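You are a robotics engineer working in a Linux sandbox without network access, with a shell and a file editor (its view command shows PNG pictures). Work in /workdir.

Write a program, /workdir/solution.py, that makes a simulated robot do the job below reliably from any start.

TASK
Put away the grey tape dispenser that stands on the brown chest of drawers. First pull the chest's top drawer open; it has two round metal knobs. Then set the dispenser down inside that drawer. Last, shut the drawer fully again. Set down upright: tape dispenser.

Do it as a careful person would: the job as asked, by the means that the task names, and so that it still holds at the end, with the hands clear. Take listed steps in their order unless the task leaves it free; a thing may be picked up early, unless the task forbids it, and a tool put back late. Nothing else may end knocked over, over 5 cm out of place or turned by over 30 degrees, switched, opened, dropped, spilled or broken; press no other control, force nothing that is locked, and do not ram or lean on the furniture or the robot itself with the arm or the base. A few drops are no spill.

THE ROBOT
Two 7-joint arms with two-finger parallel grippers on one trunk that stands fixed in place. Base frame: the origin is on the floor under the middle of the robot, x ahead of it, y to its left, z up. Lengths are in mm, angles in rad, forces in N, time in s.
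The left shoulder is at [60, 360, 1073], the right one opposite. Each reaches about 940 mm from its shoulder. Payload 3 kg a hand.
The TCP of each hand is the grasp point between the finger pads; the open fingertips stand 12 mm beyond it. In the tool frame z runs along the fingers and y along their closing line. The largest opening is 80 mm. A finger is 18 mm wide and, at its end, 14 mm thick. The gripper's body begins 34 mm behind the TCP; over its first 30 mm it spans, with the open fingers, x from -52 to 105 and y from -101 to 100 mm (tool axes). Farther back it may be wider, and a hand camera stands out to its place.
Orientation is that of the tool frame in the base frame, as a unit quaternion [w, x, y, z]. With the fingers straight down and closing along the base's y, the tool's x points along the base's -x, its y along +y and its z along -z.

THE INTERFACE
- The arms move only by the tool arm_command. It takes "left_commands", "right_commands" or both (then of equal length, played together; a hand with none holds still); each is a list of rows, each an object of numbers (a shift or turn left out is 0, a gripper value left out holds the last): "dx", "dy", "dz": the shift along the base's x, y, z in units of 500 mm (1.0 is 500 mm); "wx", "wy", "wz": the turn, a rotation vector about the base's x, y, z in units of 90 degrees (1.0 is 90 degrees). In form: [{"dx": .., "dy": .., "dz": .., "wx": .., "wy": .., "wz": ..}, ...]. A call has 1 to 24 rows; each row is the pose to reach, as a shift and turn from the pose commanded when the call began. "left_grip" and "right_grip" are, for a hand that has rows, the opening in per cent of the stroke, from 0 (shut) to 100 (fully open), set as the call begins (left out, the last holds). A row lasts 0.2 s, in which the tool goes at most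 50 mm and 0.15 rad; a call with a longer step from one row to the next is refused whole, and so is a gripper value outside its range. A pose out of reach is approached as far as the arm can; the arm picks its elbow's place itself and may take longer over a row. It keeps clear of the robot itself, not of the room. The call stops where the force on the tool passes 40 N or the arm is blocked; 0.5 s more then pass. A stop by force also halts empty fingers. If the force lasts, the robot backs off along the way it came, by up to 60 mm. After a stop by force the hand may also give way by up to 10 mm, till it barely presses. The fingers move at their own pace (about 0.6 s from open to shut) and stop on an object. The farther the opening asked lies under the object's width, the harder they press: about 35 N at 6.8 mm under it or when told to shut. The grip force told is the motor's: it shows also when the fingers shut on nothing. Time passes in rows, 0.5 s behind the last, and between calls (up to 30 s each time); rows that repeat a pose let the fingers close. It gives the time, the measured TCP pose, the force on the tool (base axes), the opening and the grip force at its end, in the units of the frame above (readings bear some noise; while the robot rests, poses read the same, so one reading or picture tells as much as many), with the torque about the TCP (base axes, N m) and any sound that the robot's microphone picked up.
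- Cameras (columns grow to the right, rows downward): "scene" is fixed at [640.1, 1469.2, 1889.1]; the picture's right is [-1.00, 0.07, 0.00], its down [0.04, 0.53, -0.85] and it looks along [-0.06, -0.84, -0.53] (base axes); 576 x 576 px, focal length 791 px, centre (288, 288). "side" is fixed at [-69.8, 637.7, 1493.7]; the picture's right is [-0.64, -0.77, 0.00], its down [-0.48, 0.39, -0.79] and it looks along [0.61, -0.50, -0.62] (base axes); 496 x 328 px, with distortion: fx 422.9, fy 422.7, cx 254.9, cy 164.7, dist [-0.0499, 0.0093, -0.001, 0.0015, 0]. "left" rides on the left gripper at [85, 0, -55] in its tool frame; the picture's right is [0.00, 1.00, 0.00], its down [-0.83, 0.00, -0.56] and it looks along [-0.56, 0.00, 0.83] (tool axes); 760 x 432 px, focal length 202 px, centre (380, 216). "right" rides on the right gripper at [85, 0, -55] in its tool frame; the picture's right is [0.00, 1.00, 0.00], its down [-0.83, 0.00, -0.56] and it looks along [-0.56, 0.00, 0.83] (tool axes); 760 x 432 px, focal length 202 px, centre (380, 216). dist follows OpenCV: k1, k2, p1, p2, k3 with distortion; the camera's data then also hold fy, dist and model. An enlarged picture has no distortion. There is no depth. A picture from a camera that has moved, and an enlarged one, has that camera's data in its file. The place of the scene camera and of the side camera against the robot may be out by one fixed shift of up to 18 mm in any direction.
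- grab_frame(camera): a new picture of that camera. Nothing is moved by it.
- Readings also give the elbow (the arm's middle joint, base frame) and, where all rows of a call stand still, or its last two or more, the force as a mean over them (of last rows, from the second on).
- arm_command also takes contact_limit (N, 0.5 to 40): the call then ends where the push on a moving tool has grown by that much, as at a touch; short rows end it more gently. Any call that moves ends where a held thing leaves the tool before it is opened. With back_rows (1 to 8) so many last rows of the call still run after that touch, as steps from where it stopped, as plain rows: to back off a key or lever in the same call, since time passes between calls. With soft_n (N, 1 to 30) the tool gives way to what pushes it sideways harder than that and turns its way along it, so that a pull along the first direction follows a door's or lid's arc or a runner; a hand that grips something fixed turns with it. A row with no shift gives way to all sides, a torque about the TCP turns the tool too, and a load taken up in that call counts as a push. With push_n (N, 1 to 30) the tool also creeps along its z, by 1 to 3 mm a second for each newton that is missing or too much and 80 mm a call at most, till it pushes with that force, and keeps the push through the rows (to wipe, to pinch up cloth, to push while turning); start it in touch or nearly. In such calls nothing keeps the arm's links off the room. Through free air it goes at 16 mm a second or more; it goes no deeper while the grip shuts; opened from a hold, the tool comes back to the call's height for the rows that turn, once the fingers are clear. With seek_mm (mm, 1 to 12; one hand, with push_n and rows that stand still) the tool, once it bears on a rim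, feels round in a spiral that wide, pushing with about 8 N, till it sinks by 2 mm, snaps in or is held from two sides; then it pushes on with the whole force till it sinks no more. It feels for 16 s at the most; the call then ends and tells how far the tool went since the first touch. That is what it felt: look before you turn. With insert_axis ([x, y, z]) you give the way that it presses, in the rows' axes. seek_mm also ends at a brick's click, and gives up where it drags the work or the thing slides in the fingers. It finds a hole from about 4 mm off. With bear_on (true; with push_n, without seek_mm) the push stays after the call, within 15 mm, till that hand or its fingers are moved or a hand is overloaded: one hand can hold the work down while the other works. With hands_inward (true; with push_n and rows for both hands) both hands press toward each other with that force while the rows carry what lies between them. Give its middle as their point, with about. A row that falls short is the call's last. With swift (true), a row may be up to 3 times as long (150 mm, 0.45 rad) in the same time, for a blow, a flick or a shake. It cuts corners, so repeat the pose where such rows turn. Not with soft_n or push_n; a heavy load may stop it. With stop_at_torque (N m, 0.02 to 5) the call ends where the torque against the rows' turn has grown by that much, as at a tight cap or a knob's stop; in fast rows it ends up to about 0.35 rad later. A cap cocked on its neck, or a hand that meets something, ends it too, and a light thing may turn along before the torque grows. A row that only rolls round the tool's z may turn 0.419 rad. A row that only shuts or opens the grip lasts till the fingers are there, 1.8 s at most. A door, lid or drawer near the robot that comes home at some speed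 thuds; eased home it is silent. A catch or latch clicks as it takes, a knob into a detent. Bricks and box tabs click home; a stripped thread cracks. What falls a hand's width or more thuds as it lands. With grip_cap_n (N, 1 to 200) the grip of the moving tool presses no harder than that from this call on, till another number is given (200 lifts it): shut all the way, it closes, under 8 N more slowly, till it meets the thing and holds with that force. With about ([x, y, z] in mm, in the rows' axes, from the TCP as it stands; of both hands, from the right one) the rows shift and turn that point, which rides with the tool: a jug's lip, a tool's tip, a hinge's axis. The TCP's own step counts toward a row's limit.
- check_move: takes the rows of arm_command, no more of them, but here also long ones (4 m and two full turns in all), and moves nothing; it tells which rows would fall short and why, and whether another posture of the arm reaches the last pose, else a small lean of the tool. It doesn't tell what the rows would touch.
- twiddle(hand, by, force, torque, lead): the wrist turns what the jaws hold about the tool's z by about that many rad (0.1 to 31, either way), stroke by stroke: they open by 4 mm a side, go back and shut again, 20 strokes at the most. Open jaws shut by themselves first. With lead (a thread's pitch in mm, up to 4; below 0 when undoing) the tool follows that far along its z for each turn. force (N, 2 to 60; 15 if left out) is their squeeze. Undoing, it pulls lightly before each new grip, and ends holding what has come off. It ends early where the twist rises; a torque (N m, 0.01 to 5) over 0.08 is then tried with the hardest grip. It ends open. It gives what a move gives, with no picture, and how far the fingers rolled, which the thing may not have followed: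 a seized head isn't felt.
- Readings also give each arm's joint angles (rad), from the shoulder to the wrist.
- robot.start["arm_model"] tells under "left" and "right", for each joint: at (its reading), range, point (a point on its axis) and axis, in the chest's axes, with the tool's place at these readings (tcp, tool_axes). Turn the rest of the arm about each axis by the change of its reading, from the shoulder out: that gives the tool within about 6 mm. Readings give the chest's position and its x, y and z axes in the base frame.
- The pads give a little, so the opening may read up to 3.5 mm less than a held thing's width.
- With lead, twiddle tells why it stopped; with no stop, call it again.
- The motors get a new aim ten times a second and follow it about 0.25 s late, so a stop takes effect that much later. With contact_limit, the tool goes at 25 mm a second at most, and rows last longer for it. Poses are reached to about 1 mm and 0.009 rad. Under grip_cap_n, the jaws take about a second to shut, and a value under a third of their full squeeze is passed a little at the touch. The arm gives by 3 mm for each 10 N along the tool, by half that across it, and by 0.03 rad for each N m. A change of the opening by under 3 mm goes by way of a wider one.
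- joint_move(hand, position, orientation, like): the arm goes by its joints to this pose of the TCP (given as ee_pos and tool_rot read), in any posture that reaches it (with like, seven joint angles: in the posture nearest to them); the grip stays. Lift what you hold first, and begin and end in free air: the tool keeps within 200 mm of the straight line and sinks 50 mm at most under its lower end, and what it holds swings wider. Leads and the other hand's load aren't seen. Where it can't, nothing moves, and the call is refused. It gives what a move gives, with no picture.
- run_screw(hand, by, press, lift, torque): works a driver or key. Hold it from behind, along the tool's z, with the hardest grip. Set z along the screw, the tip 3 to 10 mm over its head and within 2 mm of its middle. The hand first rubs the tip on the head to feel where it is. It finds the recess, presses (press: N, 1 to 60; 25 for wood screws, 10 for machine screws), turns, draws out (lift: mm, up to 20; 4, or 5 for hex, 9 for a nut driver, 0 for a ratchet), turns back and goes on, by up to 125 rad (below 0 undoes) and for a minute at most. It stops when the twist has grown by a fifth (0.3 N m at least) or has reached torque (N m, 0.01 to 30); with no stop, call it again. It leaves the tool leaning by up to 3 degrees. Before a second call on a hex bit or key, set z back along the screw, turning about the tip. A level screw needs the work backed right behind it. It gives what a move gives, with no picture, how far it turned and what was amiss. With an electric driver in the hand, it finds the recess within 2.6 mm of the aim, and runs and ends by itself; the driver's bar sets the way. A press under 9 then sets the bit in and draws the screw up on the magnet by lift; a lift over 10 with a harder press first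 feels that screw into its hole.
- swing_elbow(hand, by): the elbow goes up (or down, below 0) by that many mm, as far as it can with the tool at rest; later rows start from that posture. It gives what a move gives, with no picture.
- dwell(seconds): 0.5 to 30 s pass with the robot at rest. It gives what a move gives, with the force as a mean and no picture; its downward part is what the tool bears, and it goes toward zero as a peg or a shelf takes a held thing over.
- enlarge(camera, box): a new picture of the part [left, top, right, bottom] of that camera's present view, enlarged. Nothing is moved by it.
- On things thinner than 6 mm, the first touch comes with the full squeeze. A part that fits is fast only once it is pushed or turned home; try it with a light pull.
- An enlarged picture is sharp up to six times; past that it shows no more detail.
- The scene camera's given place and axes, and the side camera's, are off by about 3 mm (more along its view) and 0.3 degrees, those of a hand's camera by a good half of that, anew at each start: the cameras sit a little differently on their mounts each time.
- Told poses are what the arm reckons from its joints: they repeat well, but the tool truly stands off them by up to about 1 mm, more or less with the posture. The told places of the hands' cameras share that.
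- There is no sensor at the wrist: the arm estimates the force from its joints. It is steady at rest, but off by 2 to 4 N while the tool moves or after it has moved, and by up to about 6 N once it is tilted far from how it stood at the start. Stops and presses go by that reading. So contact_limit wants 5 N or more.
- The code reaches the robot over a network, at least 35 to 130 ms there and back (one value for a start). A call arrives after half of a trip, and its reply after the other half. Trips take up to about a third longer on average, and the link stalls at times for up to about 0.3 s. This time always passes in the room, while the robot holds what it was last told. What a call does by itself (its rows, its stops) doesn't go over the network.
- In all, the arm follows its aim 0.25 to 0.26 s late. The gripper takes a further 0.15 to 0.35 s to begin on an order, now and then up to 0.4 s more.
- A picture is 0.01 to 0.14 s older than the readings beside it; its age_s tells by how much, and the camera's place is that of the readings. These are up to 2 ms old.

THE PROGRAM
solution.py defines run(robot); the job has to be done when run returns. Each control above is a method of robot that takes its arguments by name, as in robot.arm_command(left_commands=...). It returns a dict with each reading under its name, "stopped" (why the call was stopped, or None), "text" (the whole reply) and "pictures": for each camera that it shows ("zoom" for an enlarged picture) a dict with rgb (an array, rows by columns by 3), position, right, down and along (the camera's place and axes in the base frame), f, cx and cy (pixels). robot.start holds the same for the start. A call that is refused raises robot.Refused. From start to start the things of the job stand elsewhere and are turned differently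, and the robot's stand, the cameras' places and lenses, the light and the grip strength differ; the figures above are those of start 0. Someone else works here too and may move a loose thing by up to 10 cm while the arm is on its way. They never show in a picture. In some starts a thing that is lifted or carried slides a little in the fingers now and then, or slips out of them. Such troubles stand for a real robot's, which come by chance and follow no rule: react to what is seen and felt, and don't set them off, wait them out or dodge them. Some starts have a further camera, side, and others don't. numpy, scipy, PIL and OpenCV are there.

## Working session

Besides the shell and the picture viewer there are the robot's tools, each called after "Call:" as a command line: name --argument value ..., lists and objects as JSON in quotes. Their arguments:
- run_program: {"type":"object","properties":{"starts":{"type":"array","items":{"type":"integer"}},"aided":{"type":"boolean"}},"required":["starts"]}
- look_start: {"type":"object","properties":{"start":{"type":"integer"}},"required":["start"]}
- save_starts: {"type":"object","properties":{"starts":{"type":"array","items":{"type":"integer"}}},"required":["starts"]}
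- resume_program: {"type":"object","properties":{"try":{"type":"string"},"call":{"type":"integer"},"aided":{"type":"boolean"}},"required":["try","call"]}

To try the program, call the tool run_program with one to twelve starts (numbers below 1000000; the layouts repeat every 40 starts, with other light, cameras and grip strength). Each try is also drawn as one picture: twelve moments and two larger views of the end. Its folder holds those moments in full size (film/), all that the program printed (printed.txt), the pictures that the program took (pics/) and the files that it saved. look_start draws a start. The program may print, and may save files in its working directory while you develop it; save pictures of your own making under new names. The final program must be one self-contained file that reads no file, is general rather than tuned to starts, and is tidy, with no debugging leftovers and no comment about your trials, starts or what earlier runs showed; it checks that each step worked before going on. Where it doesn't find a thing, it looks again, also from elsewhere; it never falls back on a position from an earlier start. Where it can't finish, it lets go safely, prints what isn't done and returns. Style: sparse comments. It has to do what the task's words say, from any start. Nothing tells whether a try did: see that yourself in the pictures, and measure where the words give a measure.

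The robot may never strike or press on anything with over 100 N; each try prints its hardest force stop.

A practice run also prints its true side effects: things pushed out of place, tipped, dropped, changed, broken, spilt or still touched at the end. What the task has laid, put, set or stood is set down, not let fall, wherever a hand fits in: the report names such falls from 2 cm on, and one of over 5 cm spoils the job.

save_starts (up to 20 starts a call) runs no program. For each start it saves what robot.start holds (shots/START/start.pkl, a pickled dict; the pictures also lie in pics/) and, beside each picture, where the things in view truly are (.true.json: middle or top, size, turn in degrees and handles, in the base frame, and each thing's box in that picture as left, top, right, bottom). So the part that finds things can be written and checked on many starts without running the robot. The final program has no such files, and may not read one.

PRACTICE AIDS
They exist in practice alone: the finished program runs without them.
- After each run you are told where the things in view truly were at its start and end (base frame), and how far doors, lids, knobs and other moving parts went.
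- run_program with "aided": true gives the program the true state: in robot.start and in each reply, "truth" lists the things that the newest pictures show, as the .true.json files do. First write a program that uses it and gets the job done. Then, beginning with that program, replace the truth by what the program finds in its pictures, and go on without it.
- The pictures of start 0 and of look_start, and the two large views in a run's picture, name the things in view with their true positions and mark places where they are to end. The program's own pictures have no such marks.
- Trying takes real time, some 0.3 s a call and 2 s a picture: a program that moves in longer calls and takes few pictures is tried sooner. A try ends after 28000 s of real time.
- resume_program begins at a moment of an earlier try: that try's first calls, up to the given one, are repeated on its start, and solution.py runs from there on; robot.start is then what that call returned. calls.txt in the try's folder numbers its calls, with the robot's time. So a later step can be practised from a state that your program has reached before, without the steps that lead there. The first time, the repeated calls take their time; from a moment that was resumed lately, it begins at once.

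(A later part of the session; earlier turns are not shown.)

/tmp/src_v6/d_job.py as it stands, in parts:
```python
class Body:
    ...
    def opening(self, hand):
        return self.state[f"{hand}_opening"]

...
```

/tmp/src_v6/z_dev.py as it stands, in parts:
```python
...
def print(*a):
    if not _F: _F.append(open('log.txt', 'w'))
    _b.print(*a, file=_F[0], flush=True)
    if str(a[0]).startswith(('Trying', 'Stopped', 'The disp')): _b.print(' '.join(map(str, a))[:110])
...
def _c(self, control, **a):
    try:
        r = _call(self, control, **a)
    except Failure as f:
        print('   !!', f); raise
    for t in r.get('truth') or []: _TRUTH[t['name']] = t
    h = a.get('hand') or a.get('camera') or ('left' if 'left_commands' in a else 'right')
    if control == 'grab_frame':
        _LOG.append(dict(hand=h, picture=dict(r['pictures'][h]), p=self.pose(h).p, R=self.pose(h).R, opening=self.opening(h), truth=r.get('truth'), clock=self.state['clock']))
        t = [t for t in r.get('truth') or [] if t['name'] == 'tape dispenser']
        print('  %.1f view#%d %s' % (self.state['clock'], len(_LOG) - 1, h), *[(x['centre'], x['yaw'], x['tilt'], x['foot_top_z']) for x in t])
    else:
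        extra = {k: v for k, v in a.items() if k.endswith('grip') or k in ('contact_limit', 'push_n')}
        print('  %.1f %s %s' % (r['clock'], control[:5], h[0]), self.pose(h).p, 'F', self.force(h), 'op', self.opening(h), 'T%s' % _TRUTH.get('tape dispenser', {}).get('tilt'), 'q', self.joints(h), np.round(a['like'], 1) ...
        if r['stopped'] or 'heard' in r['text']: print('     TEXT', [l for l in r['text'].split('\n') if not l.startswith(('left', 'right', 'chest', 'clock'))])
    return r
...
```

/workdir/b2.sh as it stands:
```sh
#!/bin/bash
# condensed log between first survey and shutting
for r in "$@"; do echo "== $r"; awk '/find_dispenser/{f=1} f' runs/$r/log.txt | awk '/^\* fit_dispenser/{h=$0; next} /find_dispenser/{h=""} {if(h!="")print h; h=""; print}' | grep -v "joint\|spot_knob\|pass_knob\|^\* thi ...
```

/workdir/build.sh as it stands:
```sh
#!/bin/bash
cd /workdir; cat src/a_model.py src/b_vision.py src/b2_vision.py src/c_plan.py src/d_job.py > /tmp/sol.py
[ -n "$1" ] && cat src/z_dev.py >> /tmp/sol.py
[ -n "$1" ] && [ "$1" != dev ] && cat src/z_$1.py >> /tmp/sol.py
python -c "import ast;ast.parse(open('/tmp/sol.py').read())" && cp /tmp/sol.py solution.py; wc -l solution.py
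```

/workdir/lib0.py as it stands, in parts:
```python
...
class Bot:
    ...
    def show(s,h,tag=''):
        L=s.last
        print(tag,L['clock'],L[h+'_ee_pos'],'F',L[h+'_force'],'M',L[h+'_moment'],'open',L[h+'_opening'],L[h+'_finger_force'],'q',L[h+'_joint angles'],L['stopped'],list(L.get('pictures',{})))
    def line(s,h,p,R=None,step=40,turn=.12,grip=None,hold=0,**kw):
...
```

View /workdir/runs/031_start52/film.png

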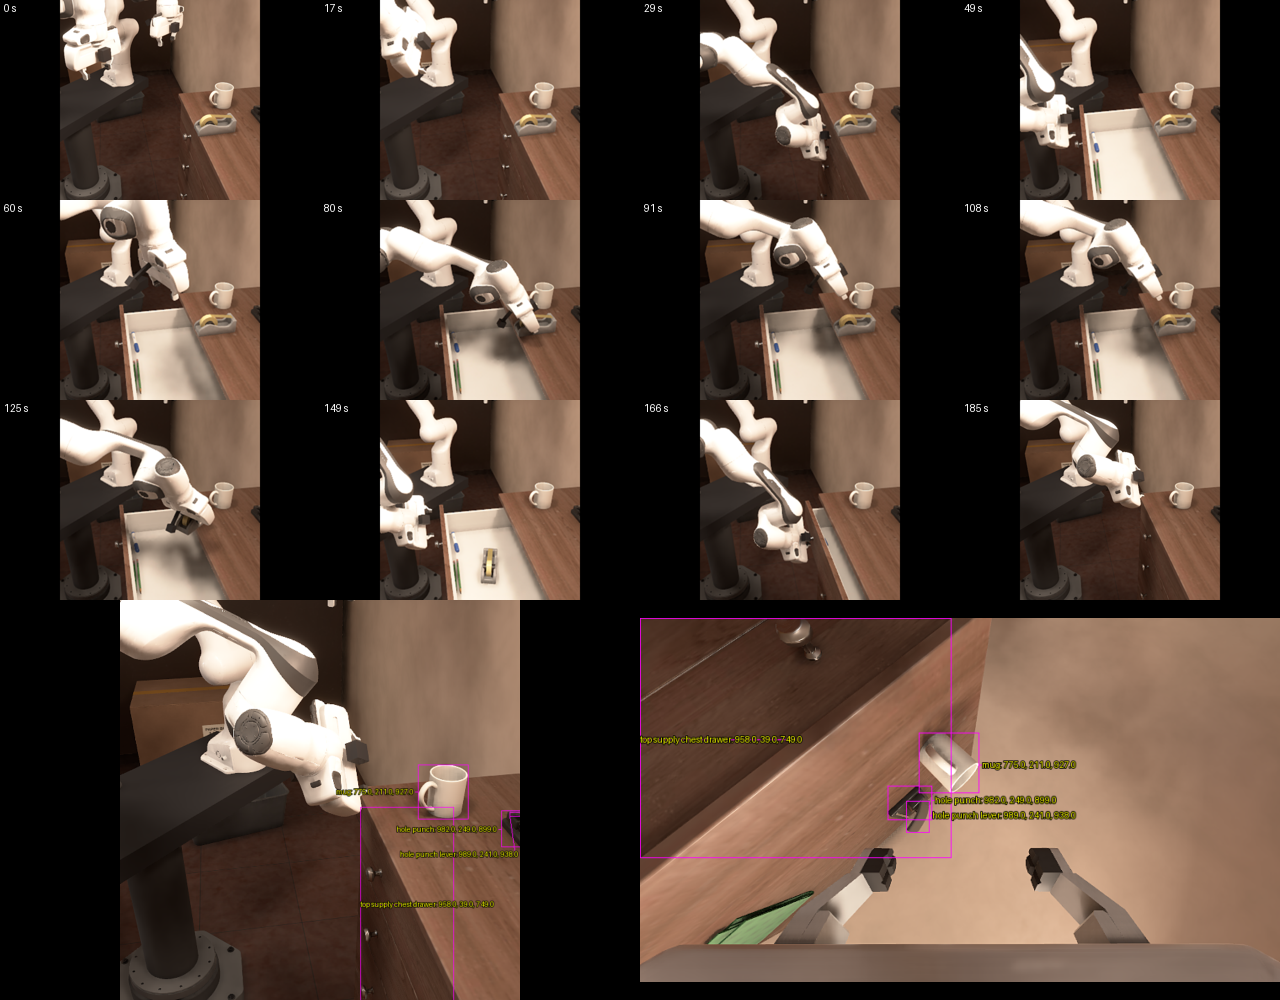

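Call:
run_program --starts '[80,81,82,84,85,89,91,95,97,98,101,102]' --aided false

```text
start 80: the program ran to its end; ended at 150 s after 81 calls; force stops 0; side effects: none; picture: runs/032_start80/film.png
truly, at the start (base frame, mm): top supply chest drawer middle [705.0, -50.0, 749.0], slid to 0.0 (shut 0.0, open 343.0); tape dispenser middle [750.0, -116.0, 916.0], turned 57.0 degrees; mug middle [697.0, 163.0, 927.0], turned -160.0 degrees; folded cleaning cloth middle [777.0, -320.0, 890.0], turned -90.0 degrees; hole punch lever middle [870.0, 33.0, 938.0], turned to -0.0 degrees (shut 0.0, open 16.0); hole punch middle [870.0, 43.0, 899.0], turned 0.0 degrees
truly, at the end (base frame, mm): top supply chest drawer middle [705.0, -50.0, 749.0], slid to -0.0 (shut 0.0, open 343.0); tape dispenser middle [706.0, 91.0, 751.0], turned 136.0 degrees; mug middle [697.0, 163.0, 927.0], turned -160.0 degrees; hole punch lever middle [870.0, 33.0, 938.0], turned to -0.0 degrees (shut 0.0, open 16.0); hole punch middle [870.0, 43.0, 899.0], turned 0.0 degrees
truly, parts that move: top supply chest drawer slides from 0 (shut) to 343 (open) mm: 0 at the start, 0 to 258.9 on the way, -0 at the end; hole punch lever turns from 0 (shut) to 16 (open) degrees: -0 at the start, -0 to -0 on the way, -0 at the end; second supply chest drawer slides from 0 (shut) to 343 (open) mm: 0 at the start, 0 to 0 on the way, 0 at the end
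The dispenser stands in the top drawer, and the drawer is shut.

start 81: the program ran to its end; ended at 397 s after 185 calls; force stops 0; side effects: none; picture: runs/032_start81/film.png
truly, at the start (base frame, mm): top supply chest drawer middle [888.0, -32.0, 749.0], slid to 0.0 (shut 0.0, open 343.0); tape dispenser middle [887.0, -59.0, 916.0], turned 120.0 degrees; mug middle [730.0, 114.0, 927.0], turned -115.0 degrees; hole punch lever middle [944.0, 144.0, 938.0], turned to -0.0 degrees (shut 0.0, open 16.0); hole punch middle [937.0, 152.0, 899.0], turned 45.0 degrees
truly, at the end (base frame, mm): top supply chest drawer middle [888.0, -32.0, 749.0], slid to 0.0 (shut 0.0, open 343.0); tape dispenser middle [936.0, -84.0, 751.0], turned 105.0 degrees; mug middle [730.0, 114.0, 927.0], turned -115.0 degrees; pencil middle [782.0, -60.0, 726.0], turned -47.0 degrees; pencil middle [770.0, -69.0, 719.0], turned -48.0 degrees; marker pen middle [639.0, 90.0, 724.0], turned -41.0 degrees; pencil middle [783.0, -60.0, 719.0], turned -47.0 degrees; hole punch lever middle [944.0, 144.0, 938.0], turned to -0.0 degrees (shut 0.0, open 16.0); hole punch middle [937.0, 152.0, 899.0], turned 45.0 degrees
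truly, parts that move: top supply chest drawer slides from 0 (shut) to 343 (open) mm: 0 at the start, 0 to 300.2 on the way, 0 at the end; hole punch lever turns from 0 (shut) to 16 (open) degrees: -0 at the start, -0 to -0 on the way, -0 at the end; second supply chest drawer slides from 0 (shut) to 343 (open) mm: 0 at the start, 0 to 0 on the way, 0 at the end
Trying again: the dispenser slipped out of the fingers
Trying again: the dispenser slipped out of the fingers
Trying again: the dispenser slipped out of the fingers
Trying again: the dispenser slipped out of the fingers
Trying again: the dispenser slipped out of the fingers
Not done: the dispenser slipped into the drawer, and could not be picked up and set down anew.
The dispenser stands in the top drawer, and the drawer is shut.

start 82: the program ran to its end; ended at 289 s after 138 calls; force stops 0; side effects: none; picture: runs/032_start82/film.png
truly, at the start (base frame, mm): top supply chest drawer middle [755.0, -100.0, 749.0], slid to 0.0 (shut 0.0, open 343.0); tape dispenser middle [751.0, -163.0, 916.0], turned -33.0 degrees; folded cleaning cloth middle [827.0, -370.0, 890.0], turned -90.0 degrees; mug middle [747.0, 131.0, 927.0], turned -160.0 degrees; hole punch lever middle [920.0, 0.0, 938.0], turned to -0.0 degrees (shut 0.0, open 16.0)
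truly, at the end (base frame, mm): top supply chest drawer middle [755.0, -100.0, 749.0], slid to 0.0 (shut 0.0, open 343.0); tape dispenser middle [773.0, -29.0, 751.0], turned -75.0 degrees; mug middle [747.0, 131.0, 927.0], turned -160.0 degrees; hole punch lever middle [920.0, 0.0, 938.0], turned to -0.0 degrees (shut 0.0, open 16.0); hole punch middle [920.0, 10.0, 899.0], turned 0.0 degrees
truly, parts that move: top supply chest drawer slides from 0 (shut) to 343 (open) mm: 0 at the start, 0 to 300.1 on the way, 0 at the end; hole punch lever turns from 0 (shut) to 16 (open) degrees: -0 at the start, -0 to -0 on the way, -0 at the end; second supply chest drawer slides from 0 (shut) to 343 (open) mm: 0 at the start, 0 to 0 on the way, 0 at the end
Trying again: the dispenser slipped out of the fingers
Trying again: the dispenser slipped out of the fingers
Trying again: the dispenser slipped out of the fingers
The dispenser stands in the top drawer, and the drawer is shut.

start 84: the program ran to its end; ended at 228 s after 115 calls; force stops 0; side effects: none; picture: runs/032_start84/film.png
truly, at the start (base frame, mm): top supply chest drawer middle [817.0, 110.0, 749.0], slid to 0.0 (shut 0.0, open 343.0); tape dispenser middle [878.0, 44.0, 916.0], turned -139.0 degrees; mug middle [608.0, 307.0, 927.0], turned -115.0 degrees; hole punch lever middle [823.0, 337.0, 938.0], turned to -0.0 degrees (shut 0.0, open 16.0); hole punch middle [815.0, 344.0, 899.0], turned 45.0 degrees
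truly, at the end (base frame, mm): top supply chest drawer middle [817.0, 110.0, 749.0], slid to 0.0 (shut 0.0, open 343.0); tape dispenser middle [935.0, 34.0, 751.0], turned -105.0 degrees; folded cleaning cloth middle [1059.0, -31.0, 890.0], turned -45.0 degrees
truly, parts that move: top supply chest drawer slides from 0 (shut) to 343 (open) mm: 0 at the start, 0 to 299.9 on the way, 0 at the end; hole punch lever turns from 0 (shut) to 16 (open) degrees: -0 at the start, -0 to -0 on the way, -0 at the end; second supply chest drawer slides from 0 (shut) to 343 (open) mm: 0 at the start, 0 to 0 on the way, 0 at the end
Trying again: the dispenser is not where it should be
Trying again: the dispenser slipped out of the fingers
The dispenser stands in the top drawer, and the drawer is shut.

start 85: the program ran to its end; ended at 171 s after 86 calls; force stops 0; side effects: none; picture: runs/032_start85/film.png
truly, at the start (base frame, mm): top supply chest drawer middle [817.0, 110.0, 749.0], slid to 0.0 (shut 0.0, open 343.0); tape dispenser middle [948.0, 206.0, 916.0], turned -161.0 degrees; mug middle [630.0, 375.0, 927.0], turned -115.0 degrees; hole punch lever middle [845.0, 406.0, 938.0], turned to -0.0 degrees (shut 0.0, open 16.0)
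truly, at the end (base frame, mm): top supply chest drawer middle [817.0, 110.0, 749.0], slid to 0.0 (shut 0.0, open 343.0); tape dispenser middle [743.0, 230.0, 751.0], turned -59.0 degrees; folded cleaning cloth middle [1059.0, -31.0, 890.0], turned -45.0 degrees; pencil middle [712.0, 82.0, 726.0], turned -47.0 degrees; pencil middle [700.0, 72.0, 719.0], turned -48.0 degrees; pencil middle [712.0, 82.0, 719.0], turned -47.0 degrees
truly, parts that move: top supply chest drawer slides from 0 (shut) to 343 (open) mm: 0 at the start, 0 to 299.5 on the way, 0 at the end; hole punch lever turns from 0 (shut) to 16 (open) degrees: -0 at the start, -0 to -0 on the way, -0 at the end; second supply chest drawer slides from 0 (shut) to 343 (open) mm: 0 at the start, 0 to 0 on the way, 0 at the end
The dispenser stands in the top drawer, and the drawer is shut.

start 89: the program ran to its end; ended at 221 s after 108 calls; force stops 0; side effects: none; picture: runs/032_start89/film.png
truly, at the start (base frame, mm): top supply chest drawer middle [923.0, 4.0, 749.0], slid to 0.0 (shut 0.0, open 343.0); tape dispenser middle [814.0, 73.0, 916.0], turned -19.0 degrees; mug middle [655.0, 188.0, 927.0], turned -115.0 degrees; hole punch lever middle [869.0, 218.0, 938.0], turned to -0.0 degrees (shut 0.0, open 16.0); hole punch middle [862.0, 226.0, 899.0], turned 45.0 degrees
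truly, at the end (base frame, mm): top supply chest drawer middle [923.0, 4.0, 749.0], slid to -0.0 (shut 0.0, open 343.0); tape dispenser middle [916.0, 94.0, 751.0], turned 0.0 degrees; mug middle [655.0, 188.0, 927.0], turned -115.0 degrees; hole punch lever middle [869.0, 218.0, 938.0], turned to -0.0 degrees (shut 0.0, open 16.0); hole punch middle [862.0, 226.0, 899.0], turned 45.0 degrees
truly, parts that move: top supply chest drawer slides from 0 (shut) to 343 (open) mm: 0 at the start, 0 to 300.6 on the way, -0 at the end; hole punch lever turns from 0 (shut) to 16 (open) degrees: -0 at the start, -0 to -0 on the way, -0 at the end; second supply chest drawer slides from 0 (shut) to 343 (open) mm: 0 at the start, 0 to 0 on the way, 0 at the end
Trying again: the dispenser slipped out of the fingers
The dispenser stands in the top drawer, and the drawer is shut.

start 91: the program ran to its end; ended at 158 s after 80 calls; force stops 0; side effects: none; picture: runs/032_start91/film.png
truly, at the start (base frame, mm): top supply chest drawer middle [755.0, -200.0, 749.0], slid to 0.0 (shut 0.0, open 343.0); tape dispenser middle [918.0, -134.0, 916.0], turned -178.0 degrees; mug middle [818.0, 120.0, 927.0], turned -160.0 degrees
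truly, at the end (base frame, mm): top supply chest drawer middle [755.0, -200.0, 749.0], slid to -0.0 (shut 0.0, open 343.0); tape dispenser middle [811.0, -201.0, 751.0], turned 120.0 degrees; mug middle [818.0, 120.0, 927.0], turned -160.0 degrees
truly, parts that move: top supply chest drawer slides from 0 (shut) to 343 (open) mm: 0 at the start, 0 to 299.7 on the way, -0 at the end; hole punch lever turns from 0 (shut) to 16 (open) degrees: -0 at the start, -0 to -0 on the way, -0 at the end; second supply chest drawer slides from 0 (shut) to 343 (open) mm: 0 at the start, 0 to 0 on the way, 0 at the end
The dispenser stands in the top drawer, and the drawer is shut.

start 95: the program ran to its end; ended at 255 s after 134 calls; force stops 0; side effects: none; picture: runs/032_start95/film.png
truly, at the start (base frame, mm): top supply chest drawer middle [888.0, 39.0, 749.0], slid to 0.0 (shut 0.0, open 343.0); tape dispenser middle [851.0, -38.0, 916.0], turned -20.0 degrees; mug middle [690.0, 225.0, 927.0], turned -115.0 degrees; hole punch lever middle [905.0, 255.0, 938.0], turned to -0.0 degrees (shut 0.0, open 16.0); hole punch middle [897.0, 262.0, 899.0], turned 45.0 degrees
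truly, at the end (base frame, mm): top supply chest drawer middle [888.0, 39.0, 749.0], slid to -0.0 (shut 0.0, open 343.0); tape dispenser middle [875.0, 122.0, 751.0], turned -1.0 degrees; mug middle [690.0, 225.0, 927.0], turned -115.0 degrees; hole punch lever middle [905.0, 255.0, 938.0], turned to -0.0 degrees (shut 0.0, open 16.0); hole punch middle [897.0, 262.0, 899.0], turned 45.0 degrees
truly, parts that move: top supply chest drawer slides from 0 (shut) to 343 (open) mm: 0 at the start, 0 to 299.5 on the way, -0 at the end; hole punch lever turns from 0 (shut) to 16 (open) degrees: -0 at the start, -0 to -0 on the way, -0 at the end; second supply chest drawer slides from 0 (shut) to 343 (open) mm: 0 at the start, 0 to 0 on the way, 0 at the end
The dispenser stands in the top drawer, and the drawer is shut.

start 97: the program ran to its end; ended at 214 s after 103 calls; force stops 0; side effects: none; picture: runs/032_start97/film.png
truly, at the start (base frame, mm): top supply chest drawer middle [805.0, -250.0, 749.0], slid to 0.0 (shut 0.0, open 343.0); tape dispenser middle [823.0, -165.0, 916.0], turned -62.0 degrees; mug middle [843.0, 70.0, 927.0], turned -160.0 degrees
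truly, at the end (base frame, mm): top supply chest drawer middle [805.0, -250.0, 749.0], slid to -0.0 (shut 0.0, open 343.0); tape dispenser middle [815.0, -179.0, 751.0], turned -119.0 degrees; mug middle [843.0, 70.0, 927.0], turned -160.0 degrees; hole punch lever middle [1016.0, -60.0, 938.0], turned to -0.0 degrees (shut 0.0, open 16.0)
truly, parts that move: top supply chest drawer slides from 0 (shut) to 343 (open) mm: 0 at the start, 0 to 301 on the way, -0 at the end; hole punch lever turns from 0 (shut) to 16 (open) degrees: -0 at the start, -0 to -0 on the way, -0 at the end; second supply chest drawer slides from 0 (shut) to 343 (open) mm: 0 at the start, 0 to 0 on the way, 0 at the end
Trying again: the dispenser slipped out of the fingers
The dispenser stands in the top drawer, and the drawer is shut.

start 98: the program ran to its end; ended at 233 s after 111 calls; force stops 0; side effects: none; picture: runs/032_start98/film.png
truly, at the start (base frame, mm): top supply chest drawer middle [852.0, 4.0, 749.0], slid to 0.0 (shut 0.0, open 343.0); tape dispenser middle [837.0, 8.0, 916.0], turned 87.0 degrees; mug middle [695.0, 149.0, 927.0], turned -115.0 degrees; hole punch lever middle [910.0, 179.0, 938.0], turned to -0.0 degrees (shut 0.0, open 16.0); hole punch middle [902.0, 186.0, 899.0], turned 45.0 degrees
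truly, at the end (base frame, mm): top supply chest drawer middle [852.0, 4.0, 749.0], slid to 0.0 (shut 0.0, open 343.0); tape dispenser middle [876.0, 25.0, 751.0], turned 105.0 degrees; folded cleaning cloth middle [1094.0, -137.0, 890.0], turned -45.0 degrees
truly, parts that move: top supply chest drawer slides from 0 (shut) to 343 (open) mm: 0 at the start, 0 to 299.4 on the way, 0 at the end; hole punch lever turns from 0 (shut) to 16 (open) degrees: -0 at the start, -0 to -0 on the way, -0 at the end; second supply chest drawer slides from 0 (shut) to 343 (open) mm: 0 at the start, 0 to 0 on the way, 0 at the end
Trying again: the dispenser is not where it should be
The dispenser stands in the top drawer, and the drawer is shut.

start 101: the program ran to its end; ended at 180 s after 90 calls; force stops 0; side effects: none; picture: runs/032_start101/film.png
truly, at the start (base frame, mm): top supply chest drawer middle [650.0, 605.0, 749.0], slid to 0.0 (shut 0.0, open 343.0); tape dispenser middle [580.0, 573.0, 916.0], turned 76.0 degrees; mug middle [411.0, 597.0, 927.0], turned -70.0 degrees
truly, at the end (base frame, mm): top supply chest drawer middle [650.0, 605.0, 749.0], slid to 0.0 (shut 0.0, open 343.0); tape dispenser middle [721.0, 633.0, 751.0], turned 75.0 degrees; mug middle [411.0, 597.0, 927.0], turned -70.0 degrees; hole punch lever middle [541.0, 770.0, 938.0], turned to -0.0 degrees (shut 0.0, open 16.0); hole punch middle [531.0, 770.0, 899.0], turned 90.0 degrees
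truly, parts that move: top supply chest drawer slides from 0 (shut) to 343 (open) mm: 0 at the start, 0 to 300.3 on the way, 0 at the end; hole punch lever turns from 0 (shut) to 16 (open) degrees: -0 at the start, -0 to -0 on the way, -0 at the end; second supply chest drawer slides from 0 (shut) to 343 (open) mm: 0 at the start, 0 to 0 on the way, 0 at the end
Trying again: the dispenser is not where it should be
The dispenser stands in the top drawer, and the drawer is shut.

start 102: the program ran to its end; ended at 187 s after 96 calls; force stops 0; side effects: none; picture: runs/032_start102/film.png
truly, at the start (base frame, mm): top supply chest drawer middle [755.0, -200.0, 749.0], slid to 0.0 (shut 0.0, open 343.0); tape dispenser middle [858.0, -135.0, 916.0], turned 0.0 degrees; mug middle [689.0, 120.0, 927.0], turned -160.0 degrees; hole punch lever middle [862.0, -10.0, 938.0], turned to -0.0 degrees (shut 0.0, open 16.0); hole punch middle [862.0, 0.0, 899.0], turned 0.0 degrees
truly, at the end (base frame, mm): top supply chest drawer middle [755.0, -200.0, 749.0], slid to -0.0 (shut 0.0, open 343.0); tape dispenser middle [808.0, -125.0, 751.0], turned -45.0 degrees; mug middle [689.0, 120.0, 927.0], turned -160.0 degrees; hole punch lever middle [862.0, -10.0, 938.0], turned to -0.0 degrees (shut 0.0, open 16.0); hole punch middle [862.0, 0.0, 899.0], turned 0.0 degrees
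truly, parts that move: top supply chest drawer slides from 0 (shut) to 343 (open) mm: 0 at the start, 0 to 300 on the way, -0 at the end; hole punch lever turns from 0 (shut) to 16 (open) degrees: -0 at the start, -0 to -0 on the way, -0 at the end; second supply chest drawer slides from 0 (shut) to 343 (open) mm: 0 at the start, 0 to 0 on the way, 0 at the end
Trying again: the dispenser is not where it should be
The dispenser stands in the top drawer, and the drawer is shut.
```

View /workdir/runs/032_start81/film.png

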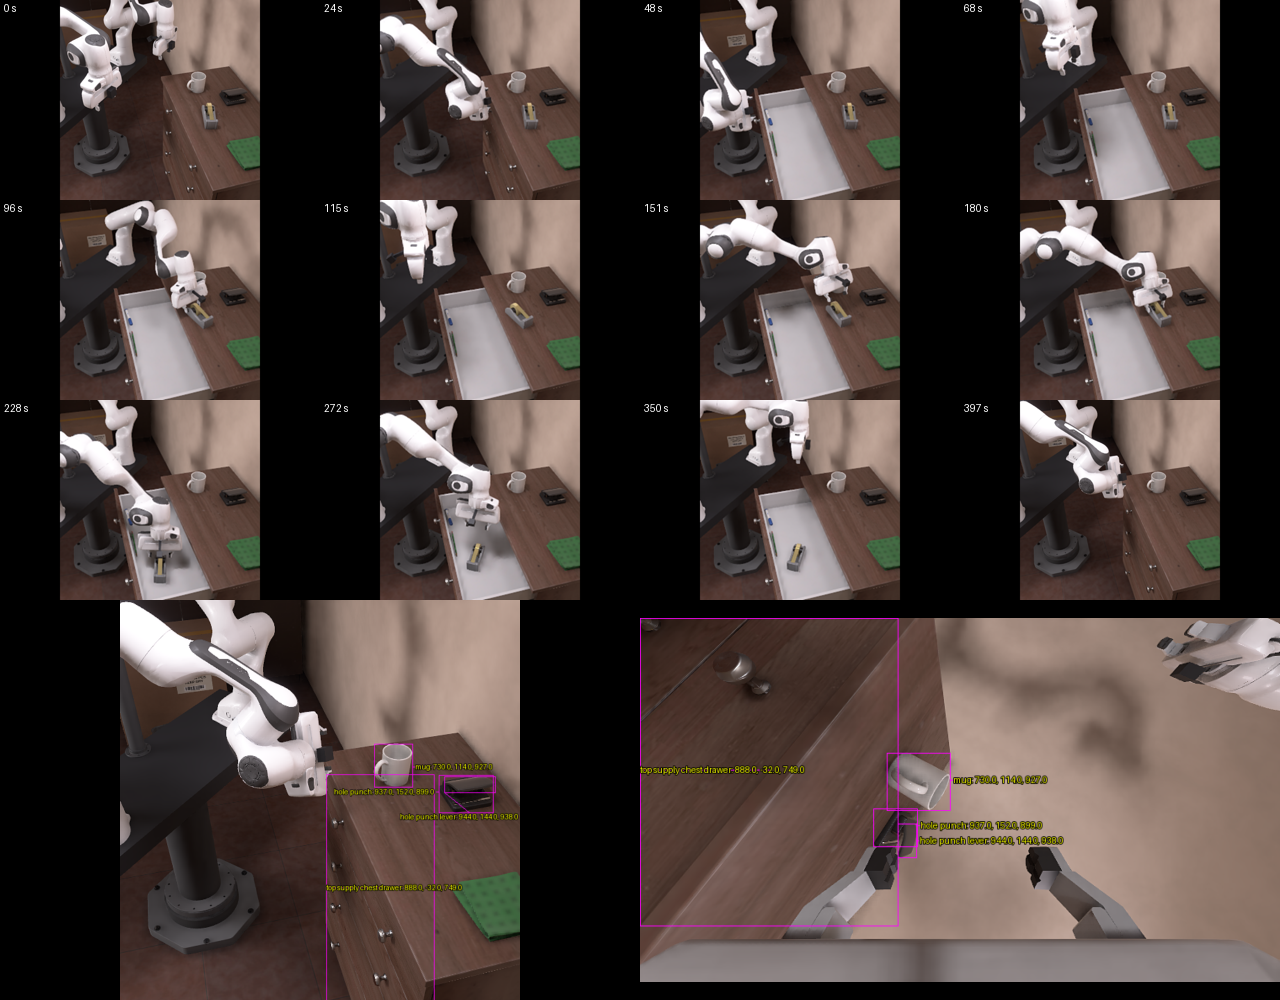

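```bash
cd /workdir && ls runs/032_start81 runs/032_start81/pics | head -20; awk '{printf "%s:%s%s ", $1, $2, substr($4,1,1)}' runs/032_start81/calls.txt | fold -w 200; echo; python - <<'E'
s=open('src/z_dev.py').read()
if 'finger_force' not in s:
    s=s.replace("'op', self.opening(h),","'op', self.opening(h), 'ff', self.state[h + '_finger_force'],")
    open('src/z_dev.py','w').write(s)
E
./build.sh dev
```

```text
runs/032_start81:
calls.txt
film
film.png
pics
printed.txt
solution.py

runs/032_start81/pics:
000_left.json
000_left.png
000_right.json
000_right.png
000_scene.json
000_scene.png
000_side.json
000_side.png
002_left.json
002_left.png
005_right.json
1:4.0a 2:4.0g 3:6.6a 4:6.7g 5:18.1j 6:19.9j 7:20.6j 8:20.7g 9:23.7a 10:23.8g 11:26.4a 12:26.4g 13:29.5a 14:32.5a 15:33.2a 16:36.1a 17:39.1a 18:42.1a 19:42.8a 20:44.0a 21:45.5a 22:45.6g 23:48.2a 24:48.
3g 25:51.5a 26:51.6g 27:53.4j 28:55.0j 29:55.1g 30:57.9j 31:57.9g 32:61.6j 33:61.6g 34:68.1j 35:70.6j 36:72.9j 37:75.3j 38:77.5j 39:77.6g 40:82.2a 41:82.3g 42:86.0a 43:87.8a 44:88.6a 45:92.5a 46:96.5a
 47:98.5a 48:100.0a 49:101.8a 50:104.4j 51:106.8j 52:109.3j 53:109.3g 54:111.3j 55:113.1j 56:115.0j 57:116.8j 58:116.9g 59:121.7j 60:121.7g 61:132.1j 62:134.0j 63:134.1g 64:138.8a 65:138.8g 66:142.2a 
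67:144.2a 68:145.4a 69:147.8a 70:149.2a 71:150.7a 72:152.1a 73:154.0j 74:154.1g 75:156.9j 76:156.9g 77:159.9j 78:159.9g 79:170.2j 80:170.3g 81:174.9a 82:175.0g 83:178.4a 84:180.4a 85:181.6a 86:183.0a 
87:188.3a 88:191.6a 89:193.0a 90:194.6a 91:197.3a 92:198.9j 93:198.9g 94:201.8j 95:201.8g 96:205.8j 97:205.9g 98:216.0j 99:216.1g 100:221.9a 101:227.7a 102:227.8g 103:231.0a 104:232.9a 105:234.2a 106:
235.5a 107:237.3a 108:239.2a 109:240.7a 110:242.3a 111:245.5a 112:247.0j 113:247.1g 114:249.9j 115:249.9g 116:253.8j 117:253.9g 118:266.2j 119:266.3g 120:272.2a 121:278.8a 122:278.9g 123:282.2a 124:28
4.3a 125:285.6a 126:287.8a 127:289.3a 128:290.9a 129:293.9a 130:295.4j 131:295.4g 132:298.2j 133:298.3g 134:301.5j 135:301.5g 136:312.8j 137:314.9j 138:315.0g 139:320.9a 140:326.6a 141:326.7g 142:330.
0a 143:332.0a 144:333.2a 145:335.4a 146:336.9a 147:338.5a 148:341.4a 149:344.1j 150:346.8j 151:346.8g 152:349.6j 153:349.7g 154:352.9j 155:353.2g 156:357.5j 157:359.3j 158:359.4g 159:362.5a 160:362.6g
 161:365.2a 162:365.2g 163:368.3a 164:371.1a 165:371.8a 166:374.6a 167:377.6a 168:380.3a 169:381.1a 170:381.8a 171:382.6a 172:383.4a 173:384.1a 174:384.9a 175:385.6a 176:386.4a 177:387.1a 178:389.3a 1
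79:390.9a 180:391.6a 181:391.7g 182:394.3a 183:394.4g 184:397.4a 185:397.4g 
1407 solution.py
```

Call:
run_program --starts '[81,82,97]' --aided true

```text
start 81: the program ran to its end; ended at 165 s after 86 calls; force stops 0; side effects: none; picture: runs/033_start81/film.png
truly, at the start (base frame, mm): top supply chest drawer middle [888.0, -32.0, 749.0], slid to 0.0 (shut 0.0, open 343.0); tape dispenser middle [887.0, -59.0, 916.0], turned 120.0 degrees; mug middle [730.0, 114.0, 927.0], turned -115.0 degrees; hole punch lever middle [944.0, 144.0, 938.0], turned to -0.0 degrees (shut 0.0, open 16.0); hole punch middle [937.0, 152.0, 899.0], turned 45.0 degrees
truly, at the end (base frame, mm): top supply chest drawer middle [675.0, -244.0, 749.0], slid to 300.6 (shut 0.0, open 343.0); tape dispenser middle [883.0, 23.0, 916.0], turned 118.0 degrees; top supply chest drawer inside top [718.0, -201.0, 715.0], turned -45.0 degrees; mug middle [730.0, 114.0, 927.0], turned -115.0 degrees; hole punch lever middle [944.0, 144.0, 938.0], turned to -0.0 degrees (shut 0.0, open 16.0); hole punch middle [937.0, 152.0, 899.0], turned 45.0 degrees
truly, parts that move: top supply chest drawer slides from 0 (shut) to 343 (open) mm: 0 at the start, 0 to 300.6 on the way, 300.6 at the end; hole punch lever turns from 0 (shut) to 16 (open) degrees: -0 at the start, -0 to -0 on the way, -0 at the end; second supply chest drawer slides from 0 (shut) to 343 (open) mm: 0 at the start, 0 to 0 on the way, 0 at the end
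Trying again: the dispenser is not where it should be
Trying again: there is no way to reach it
Trying again: there is no way to reach it
Trying again: there is no way to reach it
Trying again: there is no way to reach it
Trying again: there is no way to reach it
Stopped: the dispenser could not be set down in the drawer. Not done: set the dispenser down in it, shut the d

start 82: the program ran to its end; ended at 345 s after 163 calls; force stops 0; side effects: none; picture: runs/033_start82/film.png
truly, at the start (base frame, mm): top supply chest drawer middle [755.0, -100.0, 749.0], slid to 0.0 (shut 0.0, open 343.0); tape dispenser middle [751.0, -163.0, 916.0], turned -33.0 degrees; folded cleaning cloth middle [827.0, -370.0, 890.0], turned -90.0 degrees; mug middle [747.0, 131.0, 927.0], turned -160.0 degrees; hole punch lever middle [920.0, 0.0, 938.0], turned to -0.0 degrees (shut 0.0, open 16.0)
truly, at the end (base frame, mm): top supply chest drawer middle [755.0, -100.0, 749.0], slid to 0.0 (shut 0.0, open 343.0); tape dispenser middle [795.0, -99.0, 751.0], turned -30.0 degrees; mug middle [747.0, 131.0, 927.0], turned -160.0 degrees; pencil middle [661.0, -45.0, 726.0], turned -92.0 degrees; pencil middle [646.0, -44.0, 719.0], turned -93.0 degrees; pencil middle [661.0, -46.0, 719.0], turned -92.0 degrees; hole punch lever middle [920.0, 0.0, 938.0], turned to -0.0 degrees (shut 0.0, open 16.0); hole punch middle [920.0, 10.0, 899.0], turned 0.0 degrees
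truly, parts that move: top supply chest drawer slides from 0 (shut) to 343 (open) mm: 0 at the start, 0 to 299.7 on the way, 0 at the end; hole punch lever turns from 0 (shut) to 16 (open) degrees: -0 at the start, -0 to -0 on the way, -0 at the end; second supply chest drawer slides from 0 (shut) to 343 (open) mm: 0 at the start, 0 to 0 on the way, 0 at the end
Trying again: the dispenser slipped out of the fingers
Trying again: the dispenser slipped out of the fingers
Trying again: the dispenser slipped out of the fingers
Trying again: the dispenser slipped out of the fingers
The dispenser stands in the top drawer, and the drawer is shut.

start 97: the program ran to its end; ended at 247 s after 117 calls; force stops 0; side effects: none; picture: runs/033_start97/film.png
truly, at the start (base frame, mm): top supply chest drawer middle [805.0, -250.0, 749.0], slid to 0.0 (shut 0.0, open 343.0); tape dispenser middle [823.0, -165.0, 916.0], turned -62.0 degrees; mug middle [843.0, 70.0, 927.0], turned -160.0 degrees
truly, at the end (base frame, mm): top supply chest drawer middle [805.0, -250.0, 749.0], slid to -0.0 (shut 0.0, open 343.0); tape dispenser middle [834.0, -250.0, 751.0], turned -134.0 degrees; mug middle [843.0, 70.0, 927.0], turned -160.0 degrees; hole punch lever middle [1016.0, -60.0, 938.0], turned to -0.0 degrees (shut 0.0, open 16.0)
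truly, parts that move: top supply chest drawer slides from 0 (shut) to 343 (open) mm: 0 at the start, 0 to 301 on the way, -0 at the end; hole punch lever turns from 0 (shut) to 16 (open) degrees: -0 at the start, -0 to -0 on the way, -0 at the end; second supply chest drawer slides from 0 (shut) to 343 (open) mm: 0 at the start, 0 to 0 on the way, 0 at the end
Trying again: the dispenser is not where it should be
The dispenser stands in the top drawer, and the drawer is shut.
```

```bash
cd /workdir && grep -A7 "carry_options (8\|Trying" runs/033_start82/log.txt | grep "carry_opt" | cut -c1-200 | sed 's/\[[-0-9., ]*\], Grip/Grip/'; grep -B1 -A5 "op 5[6-9].* 'right_grip': 0\|op 5[6-9].*_grip': 0" runs/033_start82/log.txt | sed 's/ q \[[^]]*\]//' | grep -v TEXT | cut -c1-150; echo; grep -h "op 34.*grip': 0" runs/033*/log.txt | awk '{print $(NF-13),$0}' | grep -o "ff [0-9.]*" | tr '\n' ' '
```

```text
* carry_options (8, (3.75, right, Grip(lean=0, x=10, z=38, flipped=False, roll=0), <[496.4  40.7 715. ] -30.2>, 45)) 8.0s
* carry_options (8, (3.76, right, Grip(lean=0, x=10, z=38, flipped=False, roll=0), <[496.4  40.7 715. ] -30.2>, 45)) 8.2s
* carry_options (8, (3.89, right, Grip(lean=15, x=8, z=36, flipped=True, roll=0), <[473.2 -29.2 715. ] -75.2>, 45)) 7.7s
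* carry_options (8, (3.82, right, Grip(lean=0, x=10, z=38, flipped=True, roll=0), <[481.9  40.8 715. ] -45.2>, 45)) 7.5s
* carry_options (8, (2.62, left, Grip(lean=0, x=10, z=38, flipped=False, roll=0), <[495.9 -99.3 715. ] -30.2>, 45)) 8.6s
  87.2 arm_c r [ 759.8 -169.5  920.9] F [ 0.  -2.3  1.3] op 79.9 ff 0.1 T0  {'contact_limit': 10}  
  89.0 arm_c r [ 760.3 -169.8  921. ] F [ 1.8 -1.8  0.5] op 58.1 ff 12.7 T0  {'right_grip': 0}  
  90.4 arm_c r [ 760.2 -169.8  921. ] F [-0.7 -1.9  0.1] op 58.1 ff 21.3 T0  {'right_grip': 0}  
  92.5 arm_c r [ 760.2 -170.1  966.1] F [ 1.6 -1.6 -0.2] op 0.0 ff 15.5 T0   stopped in row 4 (right hand): the held thing left the tool; the commande
  94.0 arm_c r [ 760.2 -170.1  966.1] F [ 1.3 -1.4 -0.3] op 79.9 ff 0.1 T0  {'right_grip': 100}  
  95.6 arm_c r [ 760.3 -170.2 1011.1] F [ 0.8 -0.8 -0.8] op 79.9 ff 0.1 T0    
  97.1 arm_c r [ 711.6 -182.7 1060.7] F [ 1.6 -0.1 -0.8] op 79.9 ff 0.0 T0    
--
  127.5 arm_c r [ 760.2 -169.8  920.9] F [ 1.  -1.6  1. ] op 79.9 ff 0.2 T0  {'contact_limit': 10}  
  129.3 arm_c r [ 760.2 -169.9  921.1] F [ 1.3 -1.2  0.8] op 58.1 ff 12.9 T0  {'right_grip': 0}  
  130.7 arm_c r [ 760.2 -169.9  921.1] F [-0.2 -1.6  2. ] op 58.1 ff 21.0 T0  {'right_grip': 0}  
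  132.1 arm_c r [ 759.4 -170.4  965.7] F [-1.2 -0.8 -8.1] op 58.1 ff 20.9 T0    
  134.7 arm_c r [ 684.5 -108.5  966.7] F [ 0.4 -1.   0.7] op 0.0 ff 16.8 T0   stopped in row 10 (right hand): the held thing left the tool; the comman
  136.1 arm_c r [ 685.6 -109.4  966.9] F [-0.1 -1.2  0.4] op 79.9 ff 0.1 T0  {'right_grip': 100}  
  137.7 arm_c r [ 685.5 -109.5 1011.3] F [ 0.8 -1.3 -1.5] op 79.9 ff 0.0 T0    
--
  173.0 arm_c r [ 739.9 -148.4  919.1] F [-0.2 -2.   0.3] op 79.9 ff 0.1 T0  {'contact_limit': 10}  
  175.0 arm_c r [ 739.7 -148.8  919.2] F [ 0.1 -1.8  0.2] op 58.1 ff 12.7 T0  {'right_grip': 0}  
  176.4 arm_c r [ 739.6 -148.9  919.2] F [-0.8 -2.   1. ] op 58.1 ff 20.3 T0  {'right_grip': 0}  
  178.8 arm_c r [ 739.2 -148.6  963.7] F [ 1.9 -1.   0. ] op 0.0 ff 14.5 T0   stopped in row 4 (right hand): the held thing left the tool; the command
  180.3 arm_c r [ 739.2 -148.5  963.7] F [ 2.  -1.   0.3] op 79.9 ff 0.2 T0  {'right_grip': 100}  
  181.9 arm_c r [ 739.  -148.5 1008.7] F [ 1.5 -1.2 -0.9] op 79.9 ff 0.1 T0    
  183.4 arm_c r [ 691.2 -163.4 1059.8] F [ 0.5 -1.4 -1.3] op 79.9 ff 0.2 T0    
--
  220.6 arm_c r [ 742.1 -149.3  921.5] F [ 0.9 -1.2 -0.4] op 79.9 ff 0.1 T0  {'contact_limit': 10}  
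  222.5 arm_c r [ 742.1 -149.5  921.3] F [ 0.9 -1.8 -0.6] op 58.1 ff 13.1 T0  {'right_grip': 0}  
  223.8 arm_c r [ 742.1 -149.5  921.3] F [ 1.2 -1.4 -0.4] op 58.1 ff 21.1 T0  {'right_grip': 0}  
  225.3 arm_c r [ 742.4 -148.6  966. ] F [-0.2 -0.9 -6.7] op 58.1 ff 21.0 T1    
  228.8 arm_c r [618.3 -60.1 965.7] F [ 1.5 -1.9 -1.4] op 0.0 ff 15.3 T0   stopped in row 14 (right hand): the held thing left the tool; the commanded
  230.4 arm_c r [618.5 -60.2 965.8] F [ 1.7 -1.6 -1.5] op 79.9 ff 0.0 T0  {'right_grip': 100}  
  232.0 arm_c r [ 617.9  -60.  1010.9] F [ 0.7 -1.2 -1.5] op 79.9 ff 0.0 T0    
--
  274.2 arm_c l [665.9 -84.  921. ] F [ 0.5  1.2 -0.9] op 79.9 ff 0.1 T0  {'contact_limit': 10}  
  276.1 arm_c l [665.8 -84.8 921.1] F [ 0.7 -0.9  0.5] op 58.1 ff 13.1 T0  {'left_grip': 0}  
  277.4 arm_c l [665.8 -84.8 921.1] F [ 1.4 -1.  -0.1] op 58.1 ff 21.2 T0  {'left_grip': 0}  
  278.8 arm_c l [665.8 -84.4 965.6] F [ 0.9 -0.6 -8.2] op 58.1 ff 20.6 T0    
  282.5 arm_c l [ 504.4 -104.8  966.3] F [ 1.8  0.4 -6.5] op 58.1 ff 20.7 T0    
  286.7 arm_c l [ 504.7 -103.7  776.2] F [ 2.5 -1.  -5.7] op 58.1 ff 20.2 T0    
  289.9 arm_c l [ 504.7 -104.4  756.2] F [ 0.8 -0.8 -6.5] op 58.1 ff 20.9 T0  {'contact_limit': 12} stopped in row 13 (left hand): the force on the to

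ff  ff 12.4 ff  ff 25.0 ff  ff 12.4 ff  ff 21.1 ff  ff 12.1 ff  ff 21.1 ff  ff 14.1 ff  ff 22.9 ff  ff 13.7 ff  ff 23.3 
```

```bash
cd /workdir && grep -n " 8[5-9]\.[0-9] s\| 90\.[0-9] s" runs/033_start82/calls.txt; cat > solution.py <<'E'
def run(robot):
    def go(n=1, **k):
        r = robot.arm_command(right_commands=[{}] * n, **k)
        print(n, k, '->', r['clock'], r['right_opening'], r['right_finger_force'])
    go(right_grip=0); go(5); go(5)
    go(right_grip=100)
    go(right_grip=0, grip_cap_n=14); go(right_grip=0, grip_cap_n=200); go(5); go(5, right_grip=0)
    go(right_grip=100)
    go(right_grip=0, grip_cap_n=60); go(5)
    go(right_grip=100, grip_cap_n=200)
    go(right_grip=60); go(5); go(right_grip=40); go(5); go(right_grip=10); go(5)
    go(right_grip=100)
E
```

```text
41:41 87.2 s arm_command
42:42 89.0 s arm_command
43:43 90.4 s arm_command
```

Call:
resume_program --try "033_start82" --call 41 --aided true

```text
start 82: the program ran to its end; ended at 115 s after 19 calls; force stops 0; side effects: none; picture: runs/034_start82/film.png
truly, at the start (base frame, mm): top supply chest drawer middle [755.0, -100.0, 749.0], slid to 0.0 (shut 0.0, open 343.0); tape dispenser middle [751.0, -163.0, 916.0], turned -33.0 degrees; folded cleaning cloth middle [827.0, -370.0, 890.0], turned -90.0 degrees; mug middle [747.0, 131.0, 927.0], turned -160.0 degrees; hole punch lever middle [920.0, 0.0, 938.0], turned to -0.0 degrees (shut 0.0, open 16.0)
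truly, at the end (base frame, mm): top supply chest drawer middle [456.0, -100.0, 749.0], slid to 299.7 (shut 0.0, open 343.0); tape dispenser middle [750.0, -164.0, 916.0], turned -33.0 degrees; top supply chest drawer inside top [516.0, -100.0, 715.0], turned -90.0 degrees; folded cleaning cloth middle [827.0, -370.0, 890.0], turned -90.0 degrees; hole punch lever middle [920.0, 0.0, 938.0], turned to -0.0 degrees (shut 0.0, open 16.0); hole punch middle [920.0, 10.0, 899.0], turned 0.0 degrees; mug middle [747.0, 131.0, 927.0], turned -160.0 degrees; second supply chest drawer middle [755.0, -100.0, 566.0], slid to 0.0 (shut 0.0, open 343.0)
truly, parts that move: top supply chest drawer slides from 0 (shut) to 343 (open) mm: 0 at the start, 0 to 299.7 on the way, 299.7 at the end; hole punch lever turns from 0 (shut) to 16 (open) degrees: -0 at the start, -0 to -0 on the way, -0 at the end; second supply chest drawer slides from 0 (shut) to 343 (open) mm: 0 at the start, 0 to 0 on the way, 0 at the end
1 {'right_grip': 0} -> 89.0 58.1 21.2
5 {} -> 90.6 58.1 21.6
5 {} -> 92.2 58.1 20.9
1 {'right_grip': 100} -> 93.5 79.9 0.1
1 {'right_grip': 0, 'grip_cap_n': 14} -> 95.3 58.1 12.6
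1 {'right_grip': 0, 'grip_cap_n': 200} -> 96.7 58.1 20.9
5 {} -> 98.3 58.1 21.4
5 {'right_grip': 0} -> 99.9 58.1 21.3
1 {'right_grip': 100} -> 101.2 79.9 0.0
1 {'right_grip': 0, 'grip_cap_n': 60} -> 102.9 58.1 21.5
5 {} -> 104.5 58.1 21.0
1 {'right_grip': 100, 'grip_cap_n': 200} -> 105.8 79.9 0.1
1 {'right_grip': 60} -> 107.0 58.1 20.5
5 {} -> 108.6 58.1 20.8
1 {'right_grip': 40} -> 109.5 58.1 20.7
5 {} -> 111.1 58.1 20.7
1 {'right_grip': 10} -> 112.0 58.1 21.2
5 {} -> 113.6 58.1 21.1
1 {'right_grip': 100} -> 114.8 79.9 0.1
```

```bash
cd /workdir && ./build.sh && python - <<'E'
import glob,re,numpy as np
for f in sorted(glob.glob('runs/0[123]*/log.txt')):
    L=open(f).read().split('\n'); last=None; touched=False
    for l in L:
        if re.search(r"op [3-6]\d\.\d .*grip': 0",l) and last is not None and 'op 34' not in l: break
        m=re.search(r'view#\d+ \w+ \(\[([-\d.]+), ([-\d.]+), ([-\d.]+)\], ([-\d.]+)',l)
        if m:
            v=np.array(list(map(float,m.groups())))
            if last is not None and np.hypot(*(v-last)[:2])>8: print(f.split('/')[1],l.split()[0],(v-last)[[0,1,3]],round(np.hypot(*(v-last)[:2])))
            last=v
E
./b2.sh 033_start81 | head -14; grep "^\* things" runs/033_start81/log.txt | head -3
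```

```text
1335 solution.py
013_start32 65.7 [  4.  86. -16.] 86
013_start4 66.8 [-59. -32.   2.] 67
013_start5 74.2 [-69.  66.  -8.] 95
014_start10 74.4 [ 30. -55.   8.] 63
014_start13 66.5 [-47.  80.   5.] 93
014_start8 74.0 [-43. -37.   2.] 57
020_start8 178.9 [ 39. -58. -38.] 70
020_start8 234.2 [  8. -60. -11.] 61
020_start8 294.4 [-3. 64.  0.] 64
025_start10 78.3 [56. 16. -2.] 58
025_start8 76.8 [ -61.  -57. -358.] 83
026_start28 74.3 [ 57. -29.   1.] 64
029_start17 84.4 [-52.  -9.   0.] 53
030_start9 80.8 [-97.   8.   2.] 97
033_start81 83.2 [-4. 82. -2.] 82
033_start97 91.7 [ 40. -54.  -2.] 67
== 033_start81
* find_dispenser (<[886.7 -58.5 880. ] 120.0>, 0.82) 1.3s
  61.4 view#10 right ([887.0, -59.0, 916.0], 120.0, 0, [880.0, 952.0])
* find_dispenser (<[886.8 -58.4 880. ] 119.8>, 0.81) 1.8s
* carry_options () 0.1s
* slide_options (11, (19.37, left, Grip(lean=-22, x=53, z=29, flipped=False, roll=-22), <[843.4 -83.2 880. ] 154.8>)) 1.9s
  78.5 view#11 left ([887.0, -59.0, 916.0], 120.0, 0, [880.0, 952.0])
* fit_dispenser (<[888.4 -59.2 880. ] 120.3>, 0.82) 0.1s
  83.2 arm_c l [838.1  -6.9 977.3] F [-2.7 -0.3 -1.2] op 80.0 ff 0.0 T0  {'contact_limit': 15}  
  83.2 view#12 left ([883.0, 23.0, 916.0], 118.0, 0, [880.0, 952.0])
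* fit_dispenser (<[883.8  23.5 880. ] 119.0>, 0.90) 0.1s
  84.1 arm_c l [838.4  -6.5 977.3] F [-2.   0.5 -0.7] op 80.0 ff 0.2 T0  {'left_grip': 100}  
  85.7 arm_c l [ 838.2   -6.4 1022.4] F [-2.4  1.7  0.4] op 80.0 ff 0.0 T0    
  87.0 arm_c l [ 793.4   15.7 1060.4] F [ 0.1 -0.7 -0.9] op 80.0 ff 0.1 T0    
* things | pale err [-3.7  0.1] -0 fit 0.85 | dark err [ 3.3 -0.1] -0 fit 0.51 | green at [ 248.8 -263. ] fit 0.62
* things | pale err [-3.5  0.4] -1 fit 0.76 | dark err [ 4.2 -1.2] -2 fit 0.35 | green err [-9.5  9.2] 4 fit 0.62
* things | pale err [-1.   0.4] -170 fit 0.75 | dark err [ 1.2 -1. ] -2 fit 0.36 | green err [-9.7  8.3] 4 fit 0.63
```

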